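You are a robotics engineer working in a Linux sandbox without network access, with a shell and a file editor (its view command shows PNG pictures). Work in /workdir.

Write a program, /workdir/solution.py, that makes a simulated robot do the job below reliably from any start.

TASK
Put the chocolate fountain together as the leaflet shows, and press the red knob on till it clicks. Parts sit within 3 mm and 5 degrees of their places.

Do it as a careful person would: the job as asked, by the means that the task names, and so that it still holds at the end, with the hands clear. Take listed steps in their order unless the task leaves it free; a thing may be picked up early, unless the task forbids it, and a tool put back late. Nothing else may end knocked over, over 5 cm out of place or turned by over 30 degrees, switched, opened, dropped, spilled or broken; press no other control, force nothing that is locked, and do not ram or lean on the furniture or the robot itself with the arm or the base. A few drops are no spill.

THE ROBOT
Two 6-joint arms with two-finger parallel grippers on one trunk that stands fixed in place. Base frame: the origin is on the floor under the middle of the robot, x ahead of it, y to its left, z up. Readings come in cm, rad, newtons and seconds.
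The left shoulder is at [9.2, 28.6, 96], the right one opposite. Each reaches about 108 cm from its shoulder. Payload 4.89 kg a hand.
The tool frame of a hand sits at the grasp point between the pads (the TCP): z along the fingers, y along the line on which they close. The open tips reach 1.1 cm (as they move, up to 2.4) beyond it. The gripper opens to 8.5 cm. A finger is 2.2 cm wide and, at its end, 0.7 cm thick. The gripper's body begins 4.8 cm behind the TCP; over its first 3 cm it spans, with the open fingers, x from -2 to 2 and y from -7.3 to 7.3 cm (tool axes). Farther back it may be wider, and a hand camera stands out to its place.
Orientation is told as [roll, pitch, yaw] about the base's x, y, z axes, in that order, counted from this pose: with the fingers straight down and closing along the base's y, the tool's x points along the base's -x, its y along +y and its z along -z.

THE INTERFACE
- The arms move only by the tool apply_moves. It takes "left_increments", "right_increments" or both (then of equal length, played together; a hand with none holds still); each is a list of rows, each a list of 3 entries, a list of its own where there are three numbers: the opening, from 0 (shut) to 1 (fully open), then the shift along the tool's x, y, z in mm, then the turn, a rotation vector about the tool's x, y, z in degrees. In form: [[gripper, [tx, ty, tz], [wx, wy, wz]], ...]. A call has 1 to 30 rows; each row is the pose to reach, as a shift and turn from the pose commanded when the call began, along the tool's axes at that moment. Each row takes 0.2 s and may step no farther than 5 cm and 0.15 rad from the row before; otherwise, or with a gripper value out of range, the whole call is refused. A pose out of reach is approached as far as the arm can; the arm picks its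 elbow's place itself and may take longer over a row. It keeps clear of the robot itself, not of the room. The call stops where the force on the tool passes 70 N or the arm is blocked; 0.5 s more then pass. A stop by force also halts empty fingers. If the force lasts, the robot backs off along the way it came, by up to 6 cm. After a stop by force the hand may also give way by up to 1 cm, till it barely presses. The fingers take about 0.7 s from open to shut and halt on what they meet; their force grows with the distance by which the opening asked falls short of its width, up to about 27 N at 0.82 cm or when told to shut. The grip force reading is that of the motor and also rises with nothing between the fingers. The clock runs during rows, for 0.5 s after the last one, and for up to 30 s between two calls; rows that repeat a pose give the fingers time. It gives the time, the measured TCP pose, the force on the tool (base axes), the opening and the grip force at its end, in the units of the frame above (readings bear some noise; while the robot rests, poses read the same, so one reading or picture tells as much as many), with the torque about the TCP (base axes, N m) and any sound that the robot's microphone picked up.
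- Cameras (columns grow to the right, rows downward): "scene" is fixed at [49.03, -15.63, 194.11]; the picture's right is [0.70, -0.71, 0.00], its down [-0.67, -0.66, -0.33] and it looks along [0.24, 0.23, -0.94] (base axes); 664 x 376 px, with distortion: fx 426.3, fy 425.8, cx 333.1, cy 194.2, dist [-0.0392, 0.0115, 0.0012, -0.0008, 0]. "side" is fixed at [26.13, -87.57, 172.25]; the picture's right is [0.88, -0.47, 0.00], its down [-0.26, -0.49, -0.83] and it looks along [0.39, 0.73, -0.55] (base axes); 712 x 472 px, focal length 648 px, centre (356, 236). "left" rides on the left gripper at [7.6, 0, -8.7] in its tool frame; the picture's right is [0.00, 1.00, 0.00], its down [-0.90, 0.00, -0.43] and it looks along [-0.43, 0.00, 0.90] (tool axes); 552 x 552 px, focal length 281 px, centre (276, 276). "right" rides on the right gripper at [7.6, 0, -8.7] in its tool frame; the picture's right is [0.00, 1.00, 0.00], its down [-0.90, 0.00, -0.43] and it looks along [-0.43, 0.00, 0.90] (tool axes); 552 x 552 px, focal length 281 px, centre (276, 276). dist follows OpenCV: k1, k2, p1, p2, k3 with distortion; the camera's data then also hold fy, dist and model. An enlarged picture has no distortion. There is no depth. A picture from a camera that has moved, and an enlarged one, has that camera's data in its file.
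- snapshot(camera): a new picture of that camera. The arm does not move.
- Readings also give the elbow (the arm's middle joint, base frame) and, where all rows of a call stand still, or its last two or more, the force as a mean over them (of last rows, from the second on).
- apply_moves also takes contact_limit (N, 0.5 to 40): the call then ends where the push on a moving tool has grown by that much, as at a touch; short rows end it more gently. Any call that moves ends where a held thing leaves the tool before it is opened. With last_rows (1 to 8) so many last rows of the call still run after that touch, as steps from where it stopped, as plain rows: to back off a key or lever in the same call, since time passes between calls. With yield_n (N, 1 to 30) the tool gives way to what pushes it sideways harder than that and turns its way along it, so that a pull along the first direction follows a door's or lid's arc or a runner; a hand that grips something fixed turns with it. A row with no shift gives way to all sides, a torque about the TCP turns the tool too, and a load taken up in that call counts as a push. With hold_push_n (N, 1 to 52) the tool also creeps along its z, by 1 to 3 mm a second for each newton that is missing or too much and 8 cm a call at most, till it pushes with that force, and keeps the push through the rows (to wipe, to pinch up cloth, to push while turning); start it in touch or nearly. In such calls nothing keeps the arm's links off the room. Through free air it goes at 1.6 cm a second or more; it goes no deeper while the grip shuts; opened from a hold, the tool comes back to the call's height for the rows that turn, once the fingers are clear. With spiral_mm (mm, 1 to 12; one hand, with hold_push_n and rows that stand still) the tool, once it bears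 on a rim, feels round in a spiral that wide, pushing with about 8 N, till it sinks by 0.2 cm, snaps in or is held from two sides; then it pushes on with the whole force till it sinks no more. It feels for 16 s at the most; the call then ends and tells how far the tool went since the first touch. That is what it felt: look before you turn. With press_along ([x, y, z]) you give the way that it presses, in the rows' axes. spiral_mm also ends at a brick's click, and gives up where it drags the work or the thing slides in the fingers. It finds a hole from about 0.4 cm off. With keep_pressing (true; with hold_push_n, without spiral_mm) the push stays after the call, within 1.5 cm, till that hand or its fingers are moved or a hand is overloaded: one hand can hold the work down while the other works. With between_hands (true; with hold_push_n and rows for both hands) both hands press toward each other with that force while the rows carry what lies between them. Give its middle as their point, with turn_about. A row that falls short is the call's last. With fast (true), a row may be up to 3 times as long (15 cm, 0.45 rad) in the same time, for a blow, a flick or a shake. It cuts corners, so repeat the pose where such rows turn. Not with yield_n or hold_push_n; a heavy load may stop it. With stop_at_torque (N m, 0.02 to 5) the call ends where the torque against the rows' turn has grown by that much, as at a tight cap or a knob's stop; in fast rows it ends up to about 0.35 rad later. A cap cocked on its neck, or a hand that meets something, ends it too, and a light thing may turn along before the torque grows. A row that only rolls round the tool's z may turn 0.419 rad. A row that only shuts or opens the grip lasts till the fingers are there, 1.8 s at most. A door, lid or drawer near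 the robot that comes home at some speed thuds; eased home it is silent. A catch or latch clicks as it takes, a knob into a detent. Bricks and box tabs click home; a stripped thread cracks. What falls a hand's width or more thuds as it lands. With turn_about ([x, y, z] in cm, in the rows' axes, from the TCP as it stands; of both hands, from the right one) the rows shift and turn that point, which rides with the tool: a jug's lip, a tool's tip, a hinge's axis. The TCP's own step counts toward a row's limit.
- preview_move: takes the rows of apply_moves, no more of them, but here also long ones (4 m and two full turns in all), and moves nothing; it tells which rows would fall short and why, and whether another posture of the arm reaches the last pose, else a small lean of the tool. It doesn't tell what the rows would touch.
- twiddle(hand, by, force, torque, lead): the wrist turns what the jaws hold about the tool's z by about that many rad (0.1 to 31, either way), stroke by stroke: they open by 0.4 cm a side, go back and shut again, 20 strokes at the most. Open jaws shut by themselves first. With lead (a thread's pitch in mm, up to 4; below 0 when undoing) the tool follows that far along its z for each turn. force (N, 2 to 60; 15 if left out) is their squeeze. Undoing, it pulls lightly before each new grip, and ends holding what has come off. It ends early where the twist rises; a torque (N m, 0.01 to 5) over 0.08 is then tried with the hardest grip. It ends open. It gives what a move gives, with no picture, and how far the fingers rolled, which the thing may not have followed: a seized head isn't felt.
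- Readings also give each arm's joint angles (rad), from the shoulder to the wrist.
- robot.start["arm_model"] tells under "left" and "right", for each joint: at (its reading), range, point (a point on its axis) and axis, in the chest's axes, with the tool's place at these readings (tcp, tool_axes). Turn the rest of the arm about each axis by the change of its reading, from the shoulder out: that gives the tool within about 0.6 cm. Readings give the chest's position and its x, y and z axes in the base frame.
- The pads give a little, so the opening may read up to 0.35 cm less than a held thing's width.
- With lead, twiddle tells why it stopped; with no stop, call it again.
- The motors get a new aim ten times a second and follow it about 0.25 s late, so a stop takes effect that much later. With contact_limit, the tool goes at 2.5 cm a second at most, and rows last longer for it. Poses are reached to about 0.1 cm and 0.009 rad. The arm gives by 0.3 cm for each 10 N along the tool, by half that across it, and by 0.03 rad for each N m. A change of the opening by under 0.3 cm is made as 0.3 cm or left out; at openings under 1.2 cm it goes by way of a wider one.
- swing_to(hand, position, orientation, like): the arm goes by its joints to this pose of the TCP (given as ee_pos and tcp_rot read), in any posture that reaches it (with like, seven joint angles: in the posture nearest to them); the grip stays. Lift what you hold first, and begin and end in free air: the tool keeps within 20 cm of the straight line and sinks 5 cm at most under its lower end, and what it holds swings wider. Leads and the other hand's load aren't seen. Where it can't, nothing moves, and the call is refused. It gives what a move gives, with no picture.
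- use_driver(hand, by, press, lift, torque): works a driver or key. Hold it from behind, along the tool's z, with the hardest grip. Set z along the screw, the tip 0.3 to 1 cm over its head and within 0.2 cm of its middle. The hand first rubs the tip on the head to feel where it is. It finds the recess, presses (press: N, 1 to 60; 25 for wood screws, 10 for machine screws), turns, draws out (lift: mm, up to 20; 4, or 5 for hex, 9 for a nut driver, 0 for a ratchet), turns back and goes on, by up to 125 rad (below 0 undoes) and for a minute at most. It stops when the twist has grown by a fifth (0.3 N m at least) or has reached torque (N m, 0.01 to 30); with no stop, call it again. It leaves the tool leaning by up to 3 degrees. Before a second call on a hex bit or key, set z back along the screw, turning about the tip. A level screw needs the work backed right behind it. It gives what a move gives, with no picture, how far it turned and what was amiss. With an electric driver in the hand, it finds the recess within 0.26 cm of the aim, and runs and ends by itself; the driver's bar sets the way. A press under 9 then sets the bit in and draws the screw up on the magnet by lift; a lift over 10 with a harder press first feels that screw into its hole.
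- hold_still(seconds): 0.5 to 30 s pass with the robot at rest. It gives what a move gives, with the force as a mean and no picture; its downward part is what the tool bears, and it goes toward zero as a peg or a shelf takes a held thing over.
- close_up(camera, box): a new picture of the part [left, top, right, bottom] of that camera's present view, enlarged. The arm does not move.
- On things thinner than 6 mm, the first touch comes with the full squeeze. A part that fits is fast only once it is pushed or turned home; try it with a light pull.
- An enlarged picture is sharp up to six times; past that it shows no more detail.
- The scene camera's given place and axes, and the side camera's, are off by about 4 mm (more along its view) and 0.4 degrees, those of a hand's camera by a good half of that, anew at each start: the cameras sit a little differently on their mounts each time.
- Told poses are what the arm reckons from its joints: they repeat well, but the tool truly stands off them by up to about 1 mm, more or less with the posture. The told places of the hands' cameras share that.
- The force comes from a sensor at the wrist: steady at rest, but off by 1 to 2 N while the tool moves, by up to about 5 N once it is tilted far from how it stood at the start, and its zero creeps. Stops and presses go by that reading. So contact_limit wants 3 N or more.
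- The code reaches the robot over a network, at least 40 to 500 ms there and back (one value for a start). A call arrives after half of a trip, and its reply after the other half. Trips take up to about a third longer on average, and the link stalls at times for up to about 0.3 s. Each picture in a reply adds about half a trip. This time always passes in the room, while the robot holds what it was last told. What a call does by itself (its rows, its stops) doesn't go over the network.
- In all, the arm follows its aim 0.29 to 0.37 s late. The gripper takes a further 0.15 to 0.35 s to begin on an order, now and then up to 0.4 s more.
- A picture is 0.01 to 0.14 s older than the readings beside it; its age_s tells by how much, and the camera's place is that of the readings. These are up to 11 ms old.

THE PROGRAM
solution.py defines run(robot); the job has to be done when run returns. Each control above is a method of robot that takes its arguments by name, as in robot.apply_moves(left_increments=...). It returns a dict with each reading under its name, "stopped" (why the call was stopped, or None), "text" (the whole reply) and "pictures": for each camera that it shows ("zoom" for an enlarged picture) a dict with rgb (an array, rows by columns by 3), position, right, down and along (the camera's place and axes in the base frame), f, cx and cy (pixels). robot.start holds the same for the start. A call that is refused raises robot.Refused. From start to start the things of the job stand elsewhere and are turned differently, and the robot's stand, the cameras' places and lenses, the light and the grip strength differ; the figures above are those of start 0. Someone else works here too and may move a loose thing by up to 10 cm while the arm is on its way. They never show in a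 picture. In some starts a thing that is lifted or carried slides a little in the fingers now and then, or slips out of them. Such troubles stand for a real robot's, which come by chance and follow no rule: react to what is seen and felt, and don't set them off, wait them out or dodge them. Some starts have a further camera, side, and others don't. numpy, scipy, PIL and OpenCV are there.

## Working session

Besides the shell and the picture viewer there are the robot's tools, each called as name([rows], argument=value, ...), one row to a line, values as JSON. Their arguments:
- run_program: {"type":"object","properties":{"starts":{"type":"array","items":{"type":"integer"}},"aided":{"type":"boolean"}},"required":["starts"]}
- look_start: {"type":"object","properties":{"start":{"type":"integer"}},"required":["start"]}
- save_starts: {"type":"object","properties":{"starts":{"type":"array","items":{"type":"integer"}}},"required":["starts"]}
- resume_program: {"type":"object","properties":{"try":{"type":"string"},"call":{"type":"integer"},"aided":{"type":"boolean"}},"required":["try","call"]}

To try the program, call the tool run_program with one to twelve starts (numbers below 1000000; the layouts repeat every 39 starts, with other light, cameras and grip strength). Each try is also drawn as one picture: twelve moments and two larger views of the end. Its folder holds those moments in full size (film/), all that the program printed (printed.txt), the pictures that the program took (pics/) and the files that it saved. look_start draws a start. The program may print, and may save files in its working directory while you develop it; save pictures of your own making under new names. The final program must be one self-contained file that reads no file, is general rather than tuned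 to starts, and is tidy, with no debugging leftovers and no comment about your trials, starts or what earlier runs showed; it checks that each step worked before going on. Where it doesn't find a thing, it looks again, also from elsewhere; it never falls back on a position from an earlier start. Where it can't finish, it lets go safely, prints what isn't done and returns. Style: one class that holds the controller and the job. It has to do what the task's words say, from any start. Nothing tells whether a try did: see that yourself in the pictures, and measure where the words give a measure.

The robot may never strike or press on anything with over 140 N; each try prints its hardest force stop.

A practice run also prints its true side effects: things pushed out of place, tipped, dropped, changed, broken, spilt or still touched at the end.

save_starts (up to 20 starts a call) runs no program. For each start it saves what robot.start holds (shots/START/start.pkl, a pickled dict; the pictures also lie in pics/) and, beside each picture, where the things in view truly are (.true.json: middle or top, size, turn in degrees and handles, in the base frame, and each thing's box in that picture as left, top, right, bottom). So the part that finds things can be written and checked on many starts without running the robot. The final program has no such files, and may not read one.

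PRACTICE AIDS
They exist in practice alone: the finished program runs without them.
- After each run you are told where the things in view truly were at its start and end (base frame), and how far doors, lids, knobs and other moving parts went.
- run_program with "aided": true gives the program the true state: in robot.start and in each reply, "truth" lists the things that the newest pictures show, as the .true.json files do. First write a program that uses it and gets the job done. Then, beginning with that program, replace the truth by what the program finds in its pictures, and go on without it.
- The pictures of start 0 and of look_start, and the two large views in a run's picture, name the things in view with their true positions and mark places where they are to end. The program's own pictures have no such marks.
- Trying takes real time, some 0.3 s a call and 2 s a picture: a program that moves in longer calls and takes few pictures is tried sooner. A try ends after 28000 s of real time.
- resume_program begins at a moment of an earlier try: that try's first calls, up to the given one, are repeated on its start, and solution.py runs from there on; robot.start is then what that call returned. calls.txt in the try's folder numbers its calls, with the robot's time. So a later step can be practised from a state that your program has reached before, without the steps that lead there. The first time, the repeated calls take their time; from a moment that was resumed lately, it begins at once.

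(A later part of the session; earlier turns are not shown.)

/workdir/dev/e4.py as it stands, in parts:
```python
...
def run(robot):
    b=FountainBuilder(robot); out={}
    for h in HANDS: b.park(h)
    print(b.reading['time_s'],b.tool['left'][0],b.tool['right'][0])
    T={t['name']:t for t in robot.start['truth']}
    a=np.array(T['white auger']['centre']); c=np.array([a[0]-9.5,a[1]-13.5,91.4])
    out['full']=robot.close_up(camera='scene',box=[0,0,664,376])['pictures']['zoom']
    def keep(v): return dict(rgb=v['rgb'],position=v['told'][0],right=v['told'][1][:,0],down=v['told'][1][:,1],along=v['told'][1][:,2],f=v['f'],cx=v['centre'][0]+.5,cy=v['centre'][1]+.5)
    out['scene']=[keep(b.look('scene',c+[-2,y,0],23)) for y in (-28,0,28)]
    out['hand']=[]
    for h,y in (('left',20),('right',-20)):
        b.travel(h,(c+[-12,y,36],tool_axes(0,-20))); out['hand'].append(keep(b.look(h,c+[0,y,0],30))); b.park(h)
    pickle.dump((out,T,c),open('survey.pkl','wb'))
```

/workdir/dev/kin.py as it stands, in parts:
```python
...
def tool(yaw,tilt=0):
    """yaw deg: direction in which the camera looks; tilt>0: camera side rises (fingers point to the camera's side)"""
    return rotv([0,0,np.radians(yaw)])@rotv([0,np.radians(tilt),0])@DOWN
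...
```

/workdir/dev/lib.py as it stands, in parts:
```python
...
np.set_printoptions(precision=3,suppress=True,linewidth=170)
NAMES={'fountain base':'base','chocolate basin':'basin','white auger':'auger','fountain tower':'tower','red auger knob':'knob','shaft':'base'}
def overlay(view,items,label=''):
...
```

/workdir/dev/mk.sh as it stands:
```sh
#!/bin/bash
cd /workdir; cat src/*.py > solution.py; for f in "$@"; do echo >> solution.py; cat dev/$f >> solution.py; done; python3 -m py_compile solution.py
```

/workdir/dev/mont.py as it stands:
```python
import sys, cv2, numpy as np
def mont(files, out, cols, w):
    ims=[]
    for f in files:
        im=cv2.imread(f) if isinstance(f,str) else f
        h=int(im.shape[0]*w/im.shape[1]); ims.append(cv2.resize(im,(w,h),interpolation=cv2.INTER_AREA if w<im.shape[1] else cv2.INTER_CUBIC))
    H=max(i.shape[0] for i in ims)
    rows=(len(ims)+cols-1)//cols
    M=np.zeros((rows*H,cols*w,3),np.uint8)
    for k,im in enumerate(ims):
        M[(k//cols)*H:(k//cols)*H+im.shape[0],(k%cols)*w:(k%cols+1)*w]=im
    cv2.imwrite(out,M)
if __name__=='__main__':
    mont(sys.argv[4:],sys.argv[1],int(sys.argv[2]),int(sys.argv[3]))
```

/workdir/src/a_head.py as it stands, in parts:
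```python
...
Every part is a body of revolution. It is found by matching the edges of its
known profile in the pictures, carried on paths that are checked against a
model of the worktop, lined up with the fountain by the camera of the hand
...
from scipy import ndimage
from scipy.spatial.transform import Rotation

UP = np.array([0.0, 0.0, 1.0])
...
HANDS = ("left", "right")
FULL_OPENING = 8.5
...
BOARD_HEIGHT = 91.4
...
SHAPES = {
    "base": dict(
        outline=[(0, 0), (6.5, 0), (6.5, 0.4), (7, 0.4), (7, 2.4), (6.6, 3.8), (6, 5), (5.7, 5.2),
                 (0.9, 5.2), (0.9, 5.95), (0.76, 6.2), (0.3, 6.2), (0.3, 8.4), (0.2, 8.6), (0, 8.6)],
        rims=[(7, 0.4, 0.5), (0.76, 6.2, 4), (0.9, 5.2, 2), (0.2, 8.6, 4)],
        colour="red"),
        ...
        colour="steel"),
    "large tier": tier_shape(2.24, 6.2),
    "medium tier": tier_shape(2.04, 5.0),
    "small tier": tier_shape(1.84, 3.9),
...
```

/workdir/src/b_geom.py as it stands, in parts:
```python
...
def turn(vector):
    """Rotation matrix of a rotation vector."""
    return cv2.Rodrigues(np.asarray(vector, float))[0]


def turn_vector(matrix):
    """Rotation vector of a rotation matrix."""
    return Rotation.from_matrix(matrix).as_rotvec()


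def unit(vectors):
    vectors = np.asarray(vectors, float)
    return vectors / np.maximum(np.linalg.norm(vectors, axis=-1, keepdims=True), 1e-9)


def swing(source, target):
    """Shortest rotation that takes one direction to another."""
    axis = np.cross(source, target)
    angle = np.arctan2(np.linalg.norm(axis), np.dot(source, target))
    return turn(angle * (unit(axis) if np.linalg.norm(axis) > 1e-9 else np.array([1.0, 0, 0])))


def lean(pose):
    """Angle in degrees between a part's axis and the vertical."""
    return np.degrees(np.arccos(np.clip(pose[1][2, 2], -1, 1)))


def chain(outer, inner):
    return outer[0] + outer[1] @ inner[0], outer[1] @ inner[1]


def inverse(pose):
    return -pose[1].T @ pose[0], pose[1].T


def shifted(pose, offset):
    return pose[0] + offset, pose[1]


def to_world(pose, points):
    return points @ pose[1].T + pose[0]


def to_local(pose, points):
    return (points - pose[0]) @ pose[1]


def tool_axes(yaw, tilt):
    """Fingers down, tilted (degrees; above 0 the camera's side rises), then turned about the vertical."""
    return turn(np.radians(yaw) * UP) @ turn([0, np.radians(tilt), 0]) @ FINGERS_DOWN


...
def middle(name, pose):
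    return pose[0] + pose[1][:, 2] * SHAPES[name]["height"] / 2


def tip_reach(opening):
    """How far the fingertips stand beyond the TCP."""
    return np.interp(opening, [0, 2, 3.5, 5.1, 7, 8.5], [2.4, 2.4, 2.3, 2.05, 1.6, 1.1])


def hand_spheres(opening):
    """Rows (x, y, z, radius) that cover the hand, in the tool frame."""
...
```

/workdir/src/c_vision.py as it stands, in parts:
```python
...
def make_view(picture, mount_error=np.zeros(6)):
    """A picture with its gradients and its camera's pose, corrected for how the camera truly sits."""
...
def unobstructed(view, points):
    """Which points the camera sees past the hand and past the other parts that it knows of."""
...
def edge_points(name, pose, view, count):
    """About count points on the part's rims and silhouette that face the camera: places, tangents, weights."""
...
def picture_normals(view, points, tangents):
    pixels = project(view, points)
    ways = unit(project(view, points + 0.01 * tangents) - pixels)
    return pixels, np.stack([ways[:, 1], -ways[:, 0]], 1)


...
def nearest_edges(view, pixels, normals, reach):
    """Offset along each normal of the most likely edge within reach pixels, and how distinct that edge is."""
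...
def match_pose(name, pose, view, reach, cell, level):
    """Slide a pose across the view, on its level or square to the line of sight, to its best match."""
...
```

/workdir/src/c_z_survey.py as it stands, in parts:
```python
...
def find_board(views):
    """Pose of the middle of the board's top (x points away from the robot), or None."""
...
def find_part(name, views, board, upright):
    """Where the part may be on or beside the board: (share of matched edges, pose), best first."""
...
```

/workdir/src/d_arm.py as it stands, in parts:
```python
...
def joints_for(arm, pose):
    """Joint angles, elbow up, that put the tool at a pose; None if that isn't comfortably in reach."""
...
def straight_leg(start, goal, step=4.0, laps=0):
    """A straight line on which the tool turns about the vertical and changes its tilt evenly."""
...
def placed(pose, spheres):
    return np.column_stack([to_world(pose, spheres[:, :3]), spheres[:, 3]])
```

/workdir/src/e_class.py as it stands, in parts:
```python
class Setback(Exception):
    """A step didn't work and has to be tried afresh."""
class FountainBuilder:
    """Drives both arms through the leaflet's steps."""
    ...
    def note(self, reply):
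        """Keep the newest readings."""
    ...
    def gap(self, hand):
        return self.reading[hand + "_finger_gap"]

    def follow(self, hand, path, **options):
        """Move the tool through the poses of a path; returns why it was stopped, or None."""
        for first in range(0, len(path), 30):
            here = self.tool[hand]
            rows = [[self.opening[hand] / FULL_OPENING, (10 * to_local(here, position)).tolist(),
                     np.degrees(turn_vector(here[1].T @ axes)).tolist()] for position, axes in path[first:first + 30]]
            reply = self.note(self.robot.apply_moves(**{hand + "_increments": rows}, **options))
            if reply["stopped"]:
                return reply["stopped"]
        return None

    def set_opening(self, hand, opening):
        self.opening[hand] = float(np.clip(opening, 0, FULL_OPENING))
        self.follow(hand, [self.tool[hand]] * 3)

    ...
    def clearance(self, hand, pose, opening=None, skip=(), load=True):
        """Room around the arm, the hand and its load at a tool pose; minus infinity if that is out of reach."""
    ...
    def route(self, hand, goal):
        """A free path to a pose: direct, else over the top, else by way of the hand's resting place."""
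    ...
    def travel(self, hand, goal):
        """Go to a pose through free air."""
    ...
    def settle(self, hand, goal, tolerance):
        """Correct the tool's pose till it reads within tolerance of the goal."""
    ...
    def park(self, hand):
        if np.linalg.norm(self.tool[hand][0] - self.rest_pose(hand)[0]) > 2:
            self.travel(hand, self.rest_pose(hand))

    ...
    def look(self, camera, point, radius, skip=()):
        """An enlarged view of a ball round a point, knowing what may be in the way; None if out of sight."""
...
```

View /workdir/start0/pics/000_side.png

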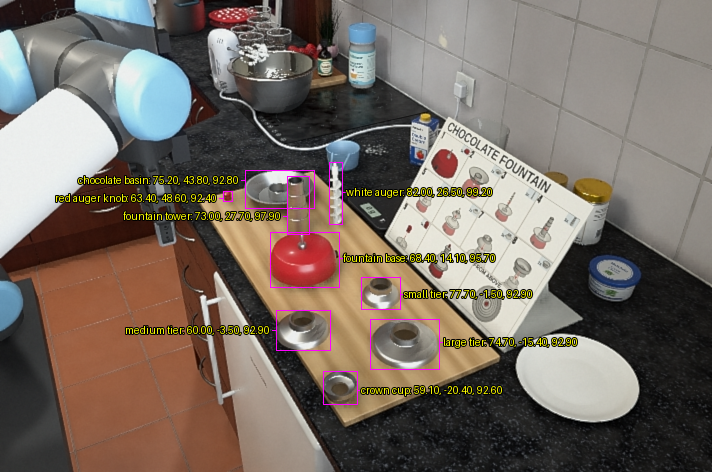

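```bash
cd /workdir && python3 - <<'EOF'
s=open('src/a_head.py').read()
s=s.rstrip('\n')+'''

# The leaflet's steps, in order. on: the part that takes it; seat, clear, gates: heights of its foot over that
# part's foot when it is home, when it is free of the fountain, and where a close fit begins; bore: height in it
# of the edge that enters first; band, floor, width: where it is gripped; tilts: of the tool, the best first.
STEPS = {
    "basin": dict(on="base", seat=5.2, clear=8.6, gates=(6.2,), bore=0, band=1.5, floor=0.6, width=5.68,
                  tilts=(0, -12, 12, -24, 24, -34, 34)),
    "auger": dict(on="base", seat=6.2, clear=8.6, gates=(8.6,), bore=0, band=13.6, floor=12.25, width=1.26,
                  tilts=(-45, -38, -52, -30)),
    "tower": dict(on="basin", seat=0.3, clear=16.6, gates=(13.1, 2.55), bore=0, band=11.5, floor=10.2, width=3.6,
                  tilts=(-45, -52, -38, -60)),
    "large tier": dict(on="tower", seat=2.63, clear=16.3, gates=(5.63,), bore=1.5, band=2.5, floor=1.85, width=5.12,
                       tilts=(60, 55, 66)),
    "medium tier": dict(on="tower", seat=5.63, clear=16.3, gates=(8.52,), bore=1.5, band=2.5, floor=1.85, width=4.72,
                        tilts=(55, 60, 48, 66)),
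    "small tier": dict(on="tower", seat=8.52, clear=16.3, gates=(11.5,), bore=1.5, band=2.5, floor=1.85, width=4.32,
                       tilts=(50, 56, 42, 62)),
    "crown cup": dict(on="tower", seat=12.0, clear=16.3, gates=(13.0,), bore=0, band=2.0, floor=0.45, width=5.6,
                      tilts=(42, 50, 32, 58, 20)),
    "knob": dict(on="auger", seat=14.6, clear=15.6, gates=(15.6,), bore=0, band=1.5, floor=0.3, width=2.0,
                 tilts=(0, -15, 15, -30, 30, -45, 45, -60, 60)),
}
PAD = 1.1


'''
open('src/a_head.py','w').write(s)
s=open('src/d_arm.py').read()
s=s.rstrip('\n')+'''


def grip_pose(name, pose, yaw, tilt, shallow=0.0):
    """The tool's pose with the pads round the part's grip band; yaw and tilt count from the part's axis."""
    step, angle = STEPS[name], np.radians(tilt)
    height = max(step["band"], step["floor"] + PAD * (abs(np.cos(angle)) + abs(np.sin(angle))))
    axes = swing(UP, pose[1][:, 2]) @ tool_axes(yaw, tilt)
    return to_world(pose, height * UP) - axes[:, 2] * (tip_reach(step["width"]) - PAD + shallow), axes


def backed_off(pose, distance):
    """A tool pose drawn back, half along the fingers and half upward."""
    return shifted(pose, distance * unit(UP - pose[1][:, 2]))


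def carrying(grip, foot, yaw):
    """The tool's pose that has a gripped part upright with its foot at a point, the tool turned to a yaw (degrees)."""
    axes = swing(grip[1][:, 2], UP)
    axes = turn((np.radians(yaw) - np.arctan2(-axes[0, 1], axes[1, 1])) * UP) @ axes
    return foot - axes @ grip[0], axes


'''
open('src/d_arm.py','w').write(s)
EOF
cat > src/f_job.py <<'EOF'
    def viewpoint(self, hand, point, distance, yaw, tilt):
        """The tool's pose from which its camera looks straight at a point."""
        axes = tool_axes(yaw, tilt)
        position, camera = self.mount[hand]
        return point - axes @ (position + distance * camera[:, 2]), axes

    def scene_views(self):
        return [self.look("scene", to_world(self.board, np.array([-2, y, 0])), 23, SHAPES) for y in (-28, 0, 28)]

    def survey(self):
        """Find the board and every part."""
        for hand in HANDS:
            self.park(hand)
        size = self.lenses["scene"]["rgb"].shape[1::-1]
        self.board = find_board([make_view(self.robot.close_up(camera="scene", box=[0, 0, *size])["pictures"]["zoom"])])
        if self.board is None:
            raise Setback("the board isn't to be seen")
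        views = [view for view in self.scene_views() if view]
        found = {name: find_part(name, views, self.board, True) for name in SHAPES}
        self.poses = {name: pose for name, (score, pose) in share_out(found).items()}

    def measure(self, hand, name, pose, reach, give=0.003, view=None):
        """Refine the pose of a part that stands within reach of where it is expected: pose, share matched, view."""
        view = view or self.look(hand, middle(name, pose), SHAPES[name]["span"] + reach, [name])
        if view is None:
            return pose, 0.0, None
        spins = np.arange(12) * np.pi / 6 if name == "auger" and reach > 0.5 else [0]
        trials = [match_pose(name, (pose[0], pose[1] @ turn(spin * UP)), view, reach, 0.06, True) for spin in spins]
        best = (pose, 0.0, view)
        for _, trial in sorted(trials, key=lambda item: -item[0])[:3]:
            trial, matched, in_sight = fit_pose(name, trial, [view], (0.2, 0.2, 0.2, give, give, give + (name == "auger")))
            if matched > best[1] and in_sight > 0.1:
                best = (trial, matched, view)
        return best

    def calibrate(self, hand):
        """Learn how the hand's camera truly sits, from views of one wide part."""
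        side = -self.arms[hand]["mirror"][1]
        name = max((name for name in ("basin", "large tier", "medium tier") if name in self.poses),
                   key=lambda name: (name not in self.fitted, side * self.poses[name][0][1] + SHAPES[name]["radius"]))
        self.opening[hand] = FULL_OPENING
        views = []
        for yaw, tilt, aside in ((0, -15, -5), (-70, -10, 5), (0, -40, 5), (70, 10, -5), (110, 45, 5)):
            options = []
            for dyaw, dtilt, distance in itertools.product((0, 15, -15, 30, -30), (0, -12, 12, -24), (22, 26, 31)):
                pose = self.viewpoint(hand, middle(name, self.poses[name]), distance, side * (yaw + dyaw), tilt + dtilt)
                options.append((abs(dyaw) + 2 * abs(dtilt) + 4 * distance, shifted(pose, aside * pose[1][:, 1])))
            for _, pose in sorted(options, key=lambda option: option[0]):
                if self.clearance(hand, pose) > 3.5 and self.route(hand, pose):
                    self.travel(hand, pose)
                    found, matched, view = self.measure(hand, name, self.poses[name], 3, 0.1)
                    if matched > 0.6:
                        views.append((view, found))
                        self.poses[name] = found
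                    break
        if len(views) < 3:
            raise Setback("too few views of the %s to check the %s camera" % (name, hand))
        error, pose, spread = solve_mount(name, views)
        if spread > 0.15:
            raise Setback("the views of the %s don't agree" % name)
        self.mount_error[hand], self.poses[name] = error, pose

    # ------------------------------------------------------------ planning

    def seat(self, name):
        """Where the part's foot is when it is home."""
        return to_world(self.poses[STEPS[name]["on"]], STEPS[name]["seat"] * UP)

    def on_axis(self, name, grip, yaw, height):
        """The tool's pose with the gripped part over its seat, its foot at a height as STEPS counts it."""
        return carrying(grip, self.seat(name) + (height - STEPS[name]["seat"]) * UP, yaw)

    def ease(self, hand, pose):
        """How far the arm's joints are from their limits at a pose."""
        joints, limits = joints_for(self.arms[hand], pose), self.arms[hand]["limits"]
        return np.minimum(joints - limits[:, 0], limits[:, 1] - joints).min()

    def merit(self, hand, poses, opening, skip):
        """How good a set of tool poses is, by room and by ease of the joints; minus infinity if one won't do."""
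        room = np.inf
        for pose in poses:
            room = min(room, self.clearance(hand, pose, opening, skip, load=False))
            if room < 0.15:
                return -np.inf
        return min(room, 2.5) + 4 * min(0.5, *(self.ease(hand, pose) for pose in poses))

    def ways_to_fit(self, hand, name, grip):
        """The yaws at which the hand can bring a part home in this grip: (merit, yaw), the best first."""
        step, ways = STEPS[name], []
        for yaw in range(-180, 180, 15):
            poses = [self.on_axis(name, grip, yaw, height) for height in np.linspace(step["seat"], step["clear"] + 2.5, 5)]
            poses.append(backed_off(poses[0], 6))
            ways.append((self.merit(hand, poses, step["width"] + 1.2, [name]), yaw))
        return sorted((way for way in ways if way[0] > -np.inf), reverse=True)

    def ways_to_grip(self, name):
        """The grips in which a part can be taken and brought home: (merit, hand, yaw, tilt, shallow), the best first."""
        step, pose, ways = STEPS[name], self.poses[name], []
        opening = min(step["width"] + 2.0, FULL_OPENING)
        for hand, (rank, tilt) in itertools.product(HANDS, enumerate(step["tilts"])):
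            fits = self.ways_to_fit(hand, name, chain(inverse(grip_pose(name, pose, 0, tilt)), pose))
            if not fits:
                continue
            for yaw in range(-180, 180, 15):
                grasp = grip_pose(name, pose, yaw, tilt)
                poses = [grasp, backed_off(grasp, 3), backed_off(grasp, 7), shifted(grasp, 3.5 * UP)]
                if self.clearance(hand, grasp, opening) < -0.1:
                    continue
                lifted = [shifted(p, 0.0) for p in poses]
                merit = self.merit(hand, lifted, opening, [name])
                ways.append((merit + fits[0][0] - 0.3 * rank + 0.5 * (hand in self.mount_error), hand, yaw, tilt, 0.0))
        return sorted((way for way in ways if way[0] > -np.inf), reverse=True)

    # ------------------------------------------------------------ taking and fitting

    def creep(self, hand, goal, step, limit):
        """Go straight to a nearby pose in steps of a given length; returns why it was stopped, or None."""
        here = self.tool[hand]
        count = max(int(np.ceil(np.linalg.norm(goal[0] - here[0]) / step)), 1)
        change = turn_vector(goal[1] @ here[1].T)
        count = max(count, int(np.ceil(np.linalg.norm(change) / 0.05)))
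        path = [(here[0] + share * (goal[0] - here[0]), turn(share * change) @ here[1])
                for share in np.arange(1, count + 1) / count]
        return self.follow(hand, path, contact_limit=limit)

    def take(self, name):
        """Pick a part up; returns the hand that holds it."""
        step = STEPS[name]
        ways = self.ways_to_grip(name)
        if not ways:
            raise Setback("no way to grip the %s" % name)
        _, hand, yaw, tilt, shallow = ways[0]
        self.park(HANDS[hand == "left"])
        if hand not in self.mount_error:
            self.calibrate(hand)
        self.opening[hand] = min(step["width"] + 2.0, FULL_OPENING)
        self.travel(hand, backed_off(grip_pose(name, self.poses[name], yaw, tilt, shallow), 7))
        pose, matched, _ = self.measure(hand, name, self.poses[name], 2.5, 0.05)
        if matched < 0.55:
            raise Setback("the %s isn't where it was" % name)
        self.poses[name] = pose
        grasp = grip_pose(name, pose, yaw, tilt, shallow)
        self.settle(hand, backed_off(grasp, 3), 0.2)
        if self.creep(hand, grasp, 0.4, 5):
            raise Setback("the hand met something at the %s" % name)
        pose, matched, _ = self.measure(hand, name, pose, 0.4, 0.05)
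        if matched < 0.55:
            raise Setback("the %s isn't between the fingers" % name)
        self.settle(hand, grip_pose(name, pose, yaw, tilt, shallow), 0.04)
        self.set_opening(hand, 0)
        if not -0.5 < self.gap(hand) - step["width"] < 0.3:
            raise Setback("the grip on the %s reads %.1f cm" % (name, self.gap(hand)))
        self.held[hand] = (name, chain(inverse(self.tool[hand]), pose))
        del self.poses[name]
        self.follow(hand, straight_leg(self.tool[hand], shifted(self.tool[hand], 3.5 * UP), 0.7))
        self.check_grip(hand)
        return hand

    def check_grip(self, hand, view=None):
        """See how the part sits in the fingers."""
        name, grip = self.held[hand]
        pose = chain(self.tool[hand], grip)
        view = view or self.look(hand, middle(name, pose), SHAPES[name]["span"] + 0.5, [name])
        view["others"] = [other for other in view["others"] if other[0] != name]
        pose = match_pose(name, chain(self.tool[hand], grip), view, 0.5, 0.05, False)[1]
        pose, matched, _ = fit_pose(name, pose, [view], (0.2, 0.2, 0.2, 0.05, 0.05, 0.05))
        if matched < 0.5:
            raise Setback("the %s isn't in the fingers as it should be" % name)
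        self.held[hand] = (name, chain(inverse(self.tool[hand]), pose))

    def check_target(self, hand, name, reach):
        """See where the part stands that is to take this one, and move the whole fountain's model with it."""
        target = STEPS[name]["on"]
        pose, matched, _ = self.measure(hand, target, self.poses[target], reach)
        if matched > 0.5:
            offset = pose[0] - self.poses[target][0]
            for part in self.fitted:
                self.poses[part] = shifted(self.poses[part], offset)
        return matched > 0.5

    def fit(self, hand, name):
        """Bring the part in the hand home and let go of it."""
        step = STEPS[name]
        ways = self.ways_to_fit(hand, name, self.held[hand][1])
        if not ways:
            raise Setback("no way to fit the %s in this grip" % name)
        yaw = ways[0][1]
        over = self.on_axis(name, self.held[hand][1], yaw, step["clear"] + 2.5)
        self.travel(hand, self.lookout(hand, name, over))
        if not self.check_target(hand, name, 2.5):
            raise Setback("the fountain isn't where it was")
        self.check_grip(hand)
        self.travel(hand, self.on_axis(name, self.held[hand][1], yaw, step["clear"] + 2.5))
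        for gate, below in zip(step["gates"], step["gates"][1:] + (step["seat"],)):
            if self.creep(hand, self.on_axis(name, self.held[hand][1], yaw, gate + 0.4), 0.5, 5):
                raise Setback("the %s met something" % name)
            self.check_grip(hand)
            self.check_target(hand, name, 0.3)
            self.settle(hand, self.on_axis(name, self.held[hand][1], yaw, gate + 0.3), 0.015)
            if self.creep(hand, self.on_axis(name, self.held[hand][1], yaw, max(gate - 0.5, below)), 0.08, 4):
                raise Setback("the %s caught on an edge" % name)
        self.creep(hand, self.on_axis(name, self.held[hand][1], yaw, step["seat"] + 0.3), 0.3, 4)
        self.creep(hand, self.on_axis(name, self.held[hand][1], yaw, step["seat"] - 0.25), 0.05, 3.5)
        self.check_grip(hand)
        self.poses[name] = chain(self.tool[hand], self.held[hand][1])
        self.fitted.append(name)
        del self.held[hand]
        self.set_opening(hand, step["width"] + 1.2)
        self.follow(hand, straight_leg(self.tool[hand], backed_off(self.tool[hand], 6), 1.5))
        self.poses[name] = self.measure(hand, name, self.poses[name], 0.5, 0.05)[0]

    def lookout(self, hand, name, over):
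        """A pose near the one over the seat, and turned like it, from which the camera sees the target best."""
        target = STEPS[name]["on"]
        best = (-np.inf, over)
        for x, y in itertools.product((0, -4, 4, -8, 8, -12, 12), repeat=2):
            pose = shifted(over, np.array([x, y, 0]))
            if self.clearance(hand, pose) > 1.8:
                view = dict(self.lenses[hand], pose=chain(pose, self.mount[hand]),
                            spheres=placed(pose, hand_spheres(self.gap(hand))),
                            others=[(part, self.poses[part]) for part in self.fitted if part != target]
                            + [(name, chain(pose, self.held[hand][1]))])
                points, _, weights = edge_points(target, self.poses[target], view, 120)
                merit = weights[unobstructed(view, points)].sum() / weights.sum() - 0.015 * np.hypot(x, y)
                best = max(best, (merit, pose), key=lambda item: item[0])
        return best[1]

    def build(self):
        if self.board is None:
            self.survey()
        for name in STEPS:
            if name not in self.fitted:
                hand = next((hand for hand, load in self.held.items() if load[0] == name), None) or self.take(name)
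                self.fit(hand, name)
        for hand in HANDS:
            self.park(hand)
EOF
python3 - <<'EOF'
s=open('/workdir/src/c_z_survey.py').read()
s=s.rstrip('\n')+'''


def share_out(found):
    """From each part's possible places, one each, so that no two share a place and the sum of the scores is best."""
    sites, offers = [], {}
    for name, options in found.items():
        for score, pose in options:
            spot = middle(name, pose)[:2]
            near = [k for k, site in enumerate(sites) if np.linalg.norm(site - spot) < 2.8] + [len(sites)]
            if near[0] == len(sites):
                sites.append(spot)
            offers.setdefault((name, near[0]), (score, pose))
    names = list(found)
    scores = np.array([[offers.get((name, k), (0,))[0] for k in range(len(sites) + 1)] for name in names])
    pairs = zip(*linear_sum_assignment(scores, maximize=True))
    return {names[row]: offers[names[row], col] for row, col in pairs if scores[row, col] > 0.2}


def solve_mount(name, sightings):
    """How a hand's camera sits off its told place, from views of one part and the poses that they gave.

    Returns that error (a shift and a turn in the camera's axes), the part's pose and how far the views disagree.
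    """
    seen = [chain(inverse(view["pose"]), (middle(name, pose), pose[1])) for view, pose in sightings]
    last = sightings[-1][1]
    flat = lean(last) < 3

    def misfits(guess):
        error, centre, axis = (guess[:3], turn(guess[3:6])), guess[6:9], unit([guess[9], guess[10], 1])
        rows = []
        for (view, _), local in zip(sightings, seen):
            position, axes = chain(chain(view["told"], error), local)
            sight = unit(centre - view["told"][0])
            offset = position - centre
            rows += [(offset - 0.5 * sight * (offset @ sight)) / 0.03, (axes[:, 2] - axis) / 0.008]
        return rows

    def residuals(guess):
        floor = (guess[8] - SHAPES[name]["height"] / 2 - BOARD_HEIGHT) / 0.08
        standing = np.array([floor, guess[9] / 0.002, guess[10] / 0.002]) * (flat and abs(last[0][2] - BOARD_HEIGHT) < 1)
        return np.concatenate(misfits(guess) + [guess[:6] / (0.25, 0.25, 0.5, 0.005, 0.005, 0.005), standing])

    first = np.concatenate([np.zeros(6), middle(name, last), last[1][:2, 2] / last[1][2, 2]])
    best = least_squares(residuals, first, loss="soft_l1", x_scale="jac").x
    axes = swing(UP, unit([best[9], best[10], 1]))
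    spread = 0.03 * np.linalg.norm(misfits(best)[::2], axis=1).max()
    return best[:6], (best[6:9] - axes[:, 2] * SHAPES[name]["height"] / 2, axes), spread


'''
open('/workdir/src/c_z_survey.py','w').write(s)
s=open('/workdir/src/a_head.py').read()
s=s.replace("from scipy.spatial","from scipy.optimize import least_squares, linear_sum_assignment\nfrom scipy.spatial")
open('/workdir/src/a_head.py','w').write(s)
EOF
cat > dev/w.py <<'EOF'

# ---- development wrapper
import pickle, os, sys, time, traceback, glob
np.set_printoptions(precision=2, suppress=True, linewidth=200)
NAMES={'fountain base':'base','chocolate basin':'basin','white auger':'auger','fountain tower':'tower','red auger knob':'knob'}
def overlay(view,items,label=''):
    im=view['rgb'][:,:,::-1].copy()
    for name,pose in items:
        P,T,w=edge_points(name,pose,view,420); k=unobstructed(view,P)
        if k.sum()<3: continue
        uv,N=picture_normals(view,P[k],T[k]); o,d=nearest_edges(view,uv,N,2.5)
        for u,oo,dd in zip(uv,o,d): cv2.circle(im,tuple(int(v) for v in np.round(u*8)),8,(0,255,0) if abs(oo)<1.2 and dd>.25 else (255,0,255),-1,cv2.LINE_AA,3)
    cv2.putText(im,label,(3,16),0,.55,(0,0,0),3); cv2.putText(im,label,(3,16),0,.55,(0,255,255),1)
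    return im
class Spy:
    def __init__(s,robot):
        s.r=robot; s.n=0; s.truth={}; s.Refused=robot.Refused; s.start=robot.start; s.b=None; s.t=0; s.see(robot.start); s.states={}
    def see(s,rep):
        for t in rep.get('truth') or []:
            if 'size' in t: s.truth[NAMES.get(t['name'],t['name'])]=t
    def __getattr__(s,k):
        f=getattr(s.r,k)
        def g(*a,**kw):
            s.n+=1; rep=f(*a,**kw); s.see(rep); s.t=rep.get('time_s',s.t)
            if k=='apply_moves' or k=='hold_still':
                h='left' if 'left_increments' in kw else 'right'
                extra=[l for l in rep['text'].splitlines() if any(w in l.lower() for w in ('sound','click','thud','heard','spiral','sank'))]
                if rep['stopped'] or extra or any(x in kw for x in ('contact_limit','hold_push_n')):
                    rows=kw.get(h+'_increments',[[0,[0,0,0]]])
                    print(f"   [{s.n}] {h} n{len(rows)} d{np.linalg.norm(rows[-1][1]):.1f} pos",np.array(rep[h+'_ee_pos']),'F',np.array(rep[h+'_wrist_force']),'gap',rep[h+'_finger_gap'],(rep['stopped'] or '')[:150],extra or '')
            return rep
        return g
SPY=None; CNT=[0]
_fit=fit_pose; LAST=[]
def fit_pose(name,pose,views,slack,reach=0.2):
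    out=_fit(name,pose,views,slack,reach); LAST.append((name,out,views[0])); return out
def tr(name,pose):
    t=SPY.truth.get(name)
    return '' if t is None else f"err {middle(name,pose)-t['centre']} ttilt {t['tilt']}"
def keep(tag):
    if not LAST: return ''
    name,(pose,m,s),view=max(LAST,key=lambda l:l[1][1]); LAST.clear(); CNT[0]+=1
    os.makedirs('ov',exist_ok=True)
    cv2.imwrite(f'ov/{CNT[0]:03d}.jpg',overlay(view,[(name,pose)],f'{CNT[0]} {tag} {name} {m:.2f}'))
    if os.path.exists('/workdir/dev/KEEP'): pickle.dump((name,pose,{k:v for k,v in view.items() if k not in('gx','gy','maps')}),open(f'ov/{CNT[0]:03d}.pkl','wb'))
    return f"#{CNT[0]} {name} m{m:.2f} s{s:.2f} foot {pose[0]} lean {lean(pose):.1f} {tr(name,pose)}"
def wrap(meth,after=None,before=None):
    if not hasattr(FountainBuilder,meth): return
    f=getattr(FountainBuilder,meth)
    def g(self,*a,**k):
        if before: before(self,*a,**k)
        try: out=f(self,*a,**k)
        except Setback as e:
            if not getattr(e,'told',0): print(f'!! [{SPY.n}] Setback in {meth}:',e,keep('fail')); e.told=1
            raise
        if after: after(self,out,*a,**k)
        return out
    setattr(FountainBuilder,meth,g)
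def snap(self,tag):
    st={k:v for k,v in self.__dict__.items() if k!='robot'}
    st['reading']={k:v for k,v in st['reading'].items() if k not in('pictures','truth')}
    st['lenses']={c:{**l,'gx':None,'gy':None,'maps':{},'rgb':np.zeros(l['rgb'].shape[:2]+(0,))} for c,l in st['lenses'].items()}
    pickle.dump((st,SPY.n),open(f'state_{SPY.n:03d}.pkl','wb'))
    print(f'== [{SPY.n}] t{SPY.t:.0f}',tag)
wrap('measure',lambda s,o,*a,**k:print('  see',keep('see')),lambda s,*a,**k:LAST.clear())
wrap('check_grip',lambda s,o,h,*a,**k:print('  grip',keep('grip'),'in tool',s.held[h][1][0],s.held[h][1][1][:,2]),lambda s,*a,**k:LAST.clear())
wrap('survey',lambda s,o,*a,**k:print('  survey',s.board[0],{n:np.round(p[0],1).tolist() for n,p in s.poses.items()}))
wrap('calibrate',lambda s,o,h:print('  mount',h,s.mount_error[h][:3],np.degrees(s.mount_error[h][3:])))
wrap('ways_to_grip',lambda s,o,*a,**k:print('  ways',len(o),[(round(float(w[0]),1),*w[1:]) for w in o[:2]]))
wrap('take',None,lambda s,n,*a,**k:snap(s,'take '+n))
wrap('fit',None,lambda s,h,n,*a,**k:snap(s,f'fit {n} {h}'))
for m in ('build','travel'): wrap(m)
_sm=solve_mount
def solve_mount(*a):
    o=_sm(*a); print('  solve_mount spread %.3f'%o[2],o[1][0],tr(a[0],o[1])); return o
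def run(robot):
    global SPY
    SPY=Spy(robot); t0=time.process_time()
    if os.path.exists('/workdir/dev/RESUME') and robot.start['time_s']>0:
        st,n=pickle.load(open(open('/workdir/dev/RESUME').read().strip(),'rb'))
        b=FountainBuilder.__new__(FountainBuilder); b.__dict__.update(st); b.robot=SPY; SPY.n=n; b.note(robot.start)
    else: b=FountainBuilder(SPY)
    try: (EXPERIMENT(b) if 'EXPERIMENT' in globals() else b.build())
    except Exception: traceback.print_exc(file=sys.stdout)
    print('end',SPY.n,'t',SPY.t,'cpu %.0f'%(time.process_time()-t0))
EOF
touch dev/KEEP; dev/mk.sh w.py
```

```text
(no output)
```

run_program(starts=[0], aided=true)

```text
start 0: the program ran to its end; ended at 86 s after 39 calls; force stops 0; side effects: fountain basin is still touched; picture: runs/009_start0/film.png
truly, at the start (base frame, cm): fountain base middle [68.4, 14.1, 95.7], turned 80.0 degrees; chocolate basin middle [75.2, 43.8, 92.8], turned -2.0 degrees; white auger middle [82.0, 26.5, 99.2], turned -90.0 degrees; fountain tower middle [73.0, 27.7, 97.9], turned -140.0 degrees; large tier middle [74.7, -15.4, 92.9], turned 93.0 degrees; medium tier middle [60.0, -3.5, 92.9], turned 24.0 degrees; small tier middle [77.7, -1.5, 92.9], turned -14.0 degrees; crown cup middle [59.1, -20.4, 92.6], turned -13.0 degrees; red auger knob middle [63.4, 48.6, 92.4], turned -30.0 degrees
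truly, at the end (base frame, cm): fountain base middle [68.4, 14.1, 95.7], turned 80.0 degrees; chocolate basin middle [68.0, 14.3, 98.8], turned 28.0 degrees; white auger middle [82.0, 26.5, 99.2], turned -90.0 degrees; fountain tower middle [73.0, 27.7, 97.9], turned -141.0 degrees; large tier middle [74.7, -15.4, 92.9], turned 93.0 degrees; medium tier middle [60.0, -3.5, 92.9], turned 24.0 degrees; small tier middle [77.7, -1.5, 92.9], turned -14.0 degrees; crown cup middle [59.1, -20.4, 92.6], turned -13.0 degrees; red auger knob middle [63.4, 48.6, 92.4], turned -30.0 degrees; pastry board middle [72.5, 13.0, 91.7], turned -90.0 degrees; kitchen scale tare button middle [91.4, 21.5, 91.9], slid to -0.0 (shut 0.0, open 0.2); leaflet middle [99.5, -3.5, 103.3], turned -90.0 degrees; kitchen scale middle [100.0, 27.0, 90.9], turned -90.0 degrees
truly, parts that move: kitchen scale tare button slides from 0 (shut) to 2 (open) mm: -0 at the start, -0 to -0 on the way, -0 at the end; top baking drawer slides from 0 (shut) to 380 (open) mm: 0 at the start, 0 to 0 on the way, 0 at the end; hob minus key slides from 0 (shut) to 2 (open) mm: -0 at the start, -0 to -0 on the way, -0 at the end; second baking drawer slides from 0 (shut) to 380 (open) mm: 0 at the start, 0 to 0 on the way, 0 at the end; back right ring key slides from 0 (shut) to 2 (open) mm: -0 at the start, -0 to -0 on the way, -0 at the end
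)]
  see #1 basin m0.45 s0.96 foot [75.87 43.84 90.9 ] lean 1.2 err [ 0.69  0.07 -0.48] ttilt 0
  see #2 basin m0.93 s0.94 foot [75.1  43.5  90.97] lean 0.2 err [-0.11 -0.3  -0.41] ttilt 0
  see #3 basin m0.51 s0.99 foot [75.65 43.68 91.11] lean 0.2 err [ 0.45 -0.12 -0.27] ttilt 0
  see #4 basin m0.90 s0.94 foot [75.26 44.03 90.96] lean 0.3 err [ 0.06  0.22 -0.42] ttilt 0
  see #5 basin m0.96 s0.95 foot [75.28 43.72 90.93] lean 0.1 err [ 0.08 -0.09 -0.45] ttilt 0
  solve_mount spread 0.019 [75.09 43.87 91.46] err [-0.11  0.07  0.08] ttilt 0
  mount left [ 0.14  0.01 -0.56] [ 0.09 -0.07 -0.25]
  see #6 basin m0.89 s0.92 foot [75.11 43.84 91.46] lean 0.1 err [-0.09  0.04  0.08] ttilt 0
   [20] left n8 d29.7 pos [75.09 43.84 93.99] F [-0.1  0.3  0.3] gap 7.73  
  see #7 basin m0.90 s0.55 foot [75.09 43.85 91.52] lean 0.1 err [-0.11  0.05  0.14] ttilt 0
  grip #8 basin m0.88 s0.55 foot [74.95 43.87 95.02] lean 0.1 err [-0.15  0.07  0.04] ttilt 0 in tool [0.14 0.07 2.54] [-0. -0. -1.]
== [27] t63 fit basin left
  see #9 base m0.74 s0.95 foot [68.04 14.08 91.41] lean 0.0 err [-0.36 -0.02  0.01] ttilt 0
  grip #10 basin m0.91 s0.56 foot [ 61.01  21.95 102.36] lean 0.5 err [-0.09  0.06  0.08] ttilt 0 in tool [0.15 0.07 2.56] [-0.01 -0.   -1.  ]
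   [32] left n9 d44.2 pos [ 68.06  14.25 100.57] F [-0.2  0.2 -1.4] gap 5.6  
  grip #11 basin m0.90 s0.54 foot [67.98 14.24 98.02] lean 0.3 err [-0.12  0.04  0.04] ttilt 0 in tool [0.15 0.07 2.56] [-0.01 -0.   -1.  ]
  see #12 base m0.82 s0.44 foot [67.99 14.14 91.4 ] lean 0.0 err [-0.41  0.04  0.  ] ttilt 0
   [39] left n11 d8.0 pos [68.02 14.28 99.96] F [ 0.4  0.5 -1.3] gap 5.6 stopped in row 11 (left hand): the force on the tool changed by as much as was asked; the commanded pose now lies on the row's line, as far along as t 
!! [39] Setback in fit: the basin caught on an edge 
Traceback (most recent call last):
  File "solution.py", line 1228, in run
    try: (EXPERIMENT(b) if 'EXPERIMENT' in globals() else b.build())
                                                          ~~~~~~~^^
  File "solution.py", line 1197, in g
    try: out=f(self,*a,**k)
             ~^^^^^^^^^^^^^
  File "solution.py", line 1142, in build
    self.fit(hand, name)
    ~~~~~~~~^^^^^^^^^^^^
  File "solution.py", line 1197, in g
    try: out=f(self,*a,**k)
             ~^^^^^^^^^^^^^
  File "solution.py", line 1109, in fit
    raise Setback("the %s caught on an edge" % name)
<run_path>.Setback: the basin caught on an edge
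end 39 t 86.2 cpu 21
```

```bash
cd /workdir && tail -5 runs/009_start0/calls.txt | cut -c1-900; python3 dev/mont.py /tmp/m.png 3 500 runs/009_start0/ov/{001,003,007,009,011,012}.jpg; ls runs/009_start0
```

```text
35 77.8 s apply_moves
36 79.6 s apply_moves
37 81.5 s apply_moves
38 83.3 s apply_moves
39 86.2 s apply_moves
calls.txt
film
film.png
ov
pics
printed.txt
solution.py
state_006.pkl
state_027.pkl
```

View /tmp/m.png

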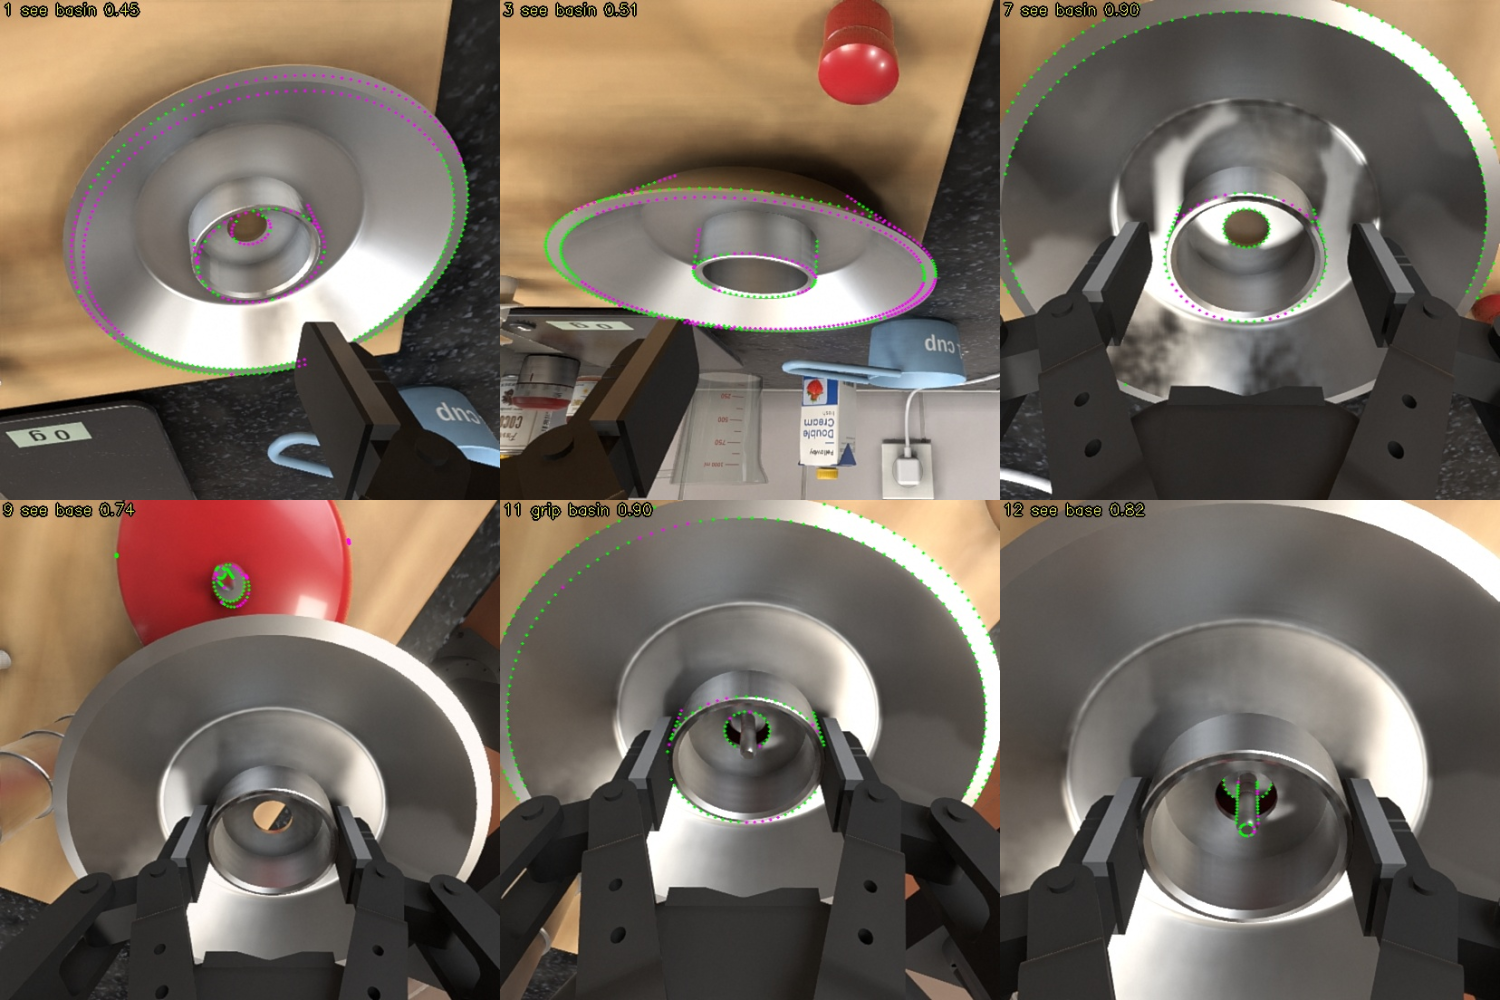

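```bash
cd /workdir && cat > dev/x1.py <<'EOF'
def EXPERIMENT(b):
    np.set_printoptions(precision=3)
    h='left'; r=b.robot
    p0=b.tool[h]; cmd=np.zeros(3)
    def show(tag):
        print(tag,'cmd',cmd,'err mm',10*to_local(p0,b.tool[h][0])-cmd,'rot mrad',1000*turn_vector(p0[1].T@b.tool[h][1]))
    for d in [(0,0,0)]*2+[(0.3,0,0)]*5+[(-0.3,0,0)]*5+[(0,0.3,0)]*5+[(0,-0.3,0)]*5+[(0,0,-5),(0,0,5),(0,0,-5),(0,0,2),(0,0,1),(0,0,1),(0,0,1),(5,0,0),(-5,0,0),(0,5,0),(0,-5,0),(0,0,0)]:
        rep=b.note(r.apply_moves(left_increments=[[0,list(d),[0,0,0]]]*3)); cmd=cmd+d; show(str(d))
    print(rep['text'])
    b.note(r.hold_still(seconds=2)); show('still')
    rep=b.note(r.apply_moves(left_increments=[[0,[0,0,k+1],[0,0,0]] for k in range(12)],contact_limit=4)); print(rep['text']); show('after')
    rep=b.note(r.hold_still(seconds=1)); print(rep['text'])
EOF
echo /workdir/runs/009_start0/state_027.pkl > dev/RESUME; dev/mk.sh w.py x1.py
```

```text
(no output)
```

resume_program(try="009_start0", call=34, aided=true)

```text
start 0: the program ran to its end; ended at 132 s after 37 calls; force stops 0; side effects: fountain basin is still touched; picture: runs/010_start0/film.png
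truly, at the start (base frame, cm): fountain base middle [68.4, 14.1, 95.7], turned 80.0 degrees; chocolate basin middle [75.2, 43.8, 92.8], turned -2.0 degrees; white auger middle [82.0, 26.5, 99.2], turned -90.0 degrees; fountain tower middle [73.0, 27.7, 97.9], turned -140.0 degrees; large tier middle [74.7, -15.4, 92.9], turned 93.0 degrees; medium tier middle [60.0, -3.5, 92.9], turned 24.0 degrees; small tier middle [77.7, -1.5, 92.9], turned -14.0 degrees; crown cup middle [59.1, -20.4, 92.6], turned -13.0 degrees; red auger knob middle [63.4, 48.6, 92.4], turned -30.0 degrees
truly, at the end (base frame, cm): fountain base middle [68.4, 14.1, 95.7], turned 80.0 degrees; chocolate basin middle [68.1, 14.1, 98.2], turned 27.0 degrees; white auger middle [82.0, 26.5, 99.2], turned -90.0 degrees; fountain tower middle [73.0, 27.7, 97.9], turned -141.0 degrees; large tier middle [74.7, -15.4, 92.9], turned 93.0 degrees; medium tier middle [60.0, -3.5, 92.9], turned 24.0 degrees; small tier middle [77.7, -1.5, 92.9], turned -14.0 degrees; crown cup middle [59.1, -20.4, 92.6], turned -13.0 degrees; red auger knob middle [63.4, 48.6, 92.4], turned -30.0 degrees; pastry board middle [72.5, 13.0, 91.7], turned -90.0 degrees; kitchen scale tare button middle [91.4, 21.5, 91.9], slid to -0.0 (shut 0.0, open 0.2); leaflet middle [99.5, -3.5, 103.3], turned -90.0 degrees; kitchen scale middle [100.0, 27.0, 90.9], turned -90.0 degrees
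truly, parts that move: kitchen scale tare button slides from 0 (shut) to 2 (open) mm: -0 at the start, -0 to -0 on the way, -0 at the end; top baking drawer slides from 0 (shut) to 380 (open) mm: 0 at the start, 0 to 0 on the way, 0 at the end; hob minus key slides from 0 (shut) to 2 (open) mm: -0 at the start, -0 to -0 on the way, -0 at the end; second baking drawer slides from 0 (shut) to 380 (open) mm: 0 at the start, 0 to 0 on the way, 0 at the end; back right ring key slides from 0 (shut) to 2 (open) mm: -0 at the start, -0 to -0 on the way, -0 at the end
.2, -0.2, -1.2]
left_mean force: [-0.22, -0.11, -1.38]
left_moment: [0.02, -0.05, 0.01]
left_finger_gap: 5.6
left_gripper_force: 26.8
left_joint angles: [0.225, 0.457, 0.0, 1.351, 1.799, 1.576, 2.316]
left_elbow: [24.22, 37.11, 134.1]
right_ee_pos: [38.0, -55.99, 127.41]
right_tcp_rot: [0.0, 0.0, 0.0]
right_wrist_force: [-0.6, 0.7, -0.5]
right_mean force: [-0.29, 0.67, -0.41]
right_moment: [-0.11, -0.09, 0.0]
right_finger_gap: 8.51
right_gripper_force: 0.1
right_joint angles: [-0.805, -0.33, 0.0, 1.497, 1.166, 1.571, -0.806]
right_elbow: [-3.0, -31.61, 136.2]
left joints allow a turn about the tool's z of: [5.236, -0.698]
chest position: [-0.0, -0.0, 95.99]
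chest axes: [[1.0, 0.0, 0.0], [0.0, 1.0, 0.0], [0.0, 0.0, 1.0]]
still cmd [0. 0. 0.] err mm [ 0.148  0.546 -0.   ] rot mrad [0. 0. 0.]
   [63] left n12 d12.0 pos [68.03 14.15 99.39] F [ 0.7  0.  -1.4] gap 5.6  
time_s: 129.9
left_ee_pos: [68.03, 14.15, 99.39]
left_tcp_rot: [0.002, -0.01, 2.091]
left_wrist_force: [0.7, 0.0, -1.4]
left_moment: [-0.09, 0.03, 0.02]
left_finger_gap: 5.6
left_gripper_force: 26.7
left_joint angles: [0.225, 0.466, 0.0, 1.37, 1.827, 1.576, 2.318]
left_elbow: [24.39, 37.0, 133.99]
right_ee_pos: [38.01, -55.99, 127.41]
right_tcp_rot: [0.0, 0.0, 0.001]
right_wrist_force: [-0.2, 0.8, -0.4]
right_moment: [-0.12, -0.03, -0.01]
right_finger_gap: 8.51
right_gripper_force: 0.0
right_joint angles: [-0.805, -0.33, 0.0, 1.497, 1.166, 1.571, -0.806]
right_elbow: [-3.0, -31.61, 136.2]
left joints allow a turn about the tool's z of: [5.236, -0.698]
chest position: [-0.0, -0.0, 95.99]
chest axes: [[1.0, 0.0, 0.0], [0.0, 1.0, 0.0], [0.0, 0.0, 1.0]]
after cmd [0. 0. 0.] err mm [ 0.564  0.808 11.797] rot mrad [0. 0. 0.]
time_s: 131.5
left_ee_pos: [68.03, 14.15, 99.39]
left_tcp_rot: [0.003, -0.01, 2.091]
left_wrist_force: [0.3, -0.3, -1.6]
left_mean force: [0.41, -0.1, -1.61]
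left_moment: [-0.04, 0.03, 0.02]
left_finger_gap: 5.6
left_gripper_force: 26.8
left_joint angles: [0.225, 0.466, 0.0, 1.37, 1.827, 1.576, 2.318]
left_elbow: [24.39, 37.0, 133.99]
right_ee_pos: [38.01, -55.99, 127.41]
right_tcp_rot: [0.0, 0.0, 0.001]
right_wrist_force: [-0.4, 0.7, -0.3]
right_mean force: [-0.32, 0.7, -0.4]
right_moment: [-0.11, -0.07, -0.01]
right_finger_gap: 8.51
right_gripper_force: 0.0
right_joint angles: [-0.805, -0.33, 0.0, 1.497, 1.166, 1.571, -0.806]
right_elbow: [-3.0, -31.61, 136.2]
chest position: [-0.0, -0.0, 95.99]
chest axes: [[1.0, 0.0, 0.0], [0.0, 1.0, 0.0], [0.0, 0.0, 1.0]]
end 64 t 131.5 cpu 0
```

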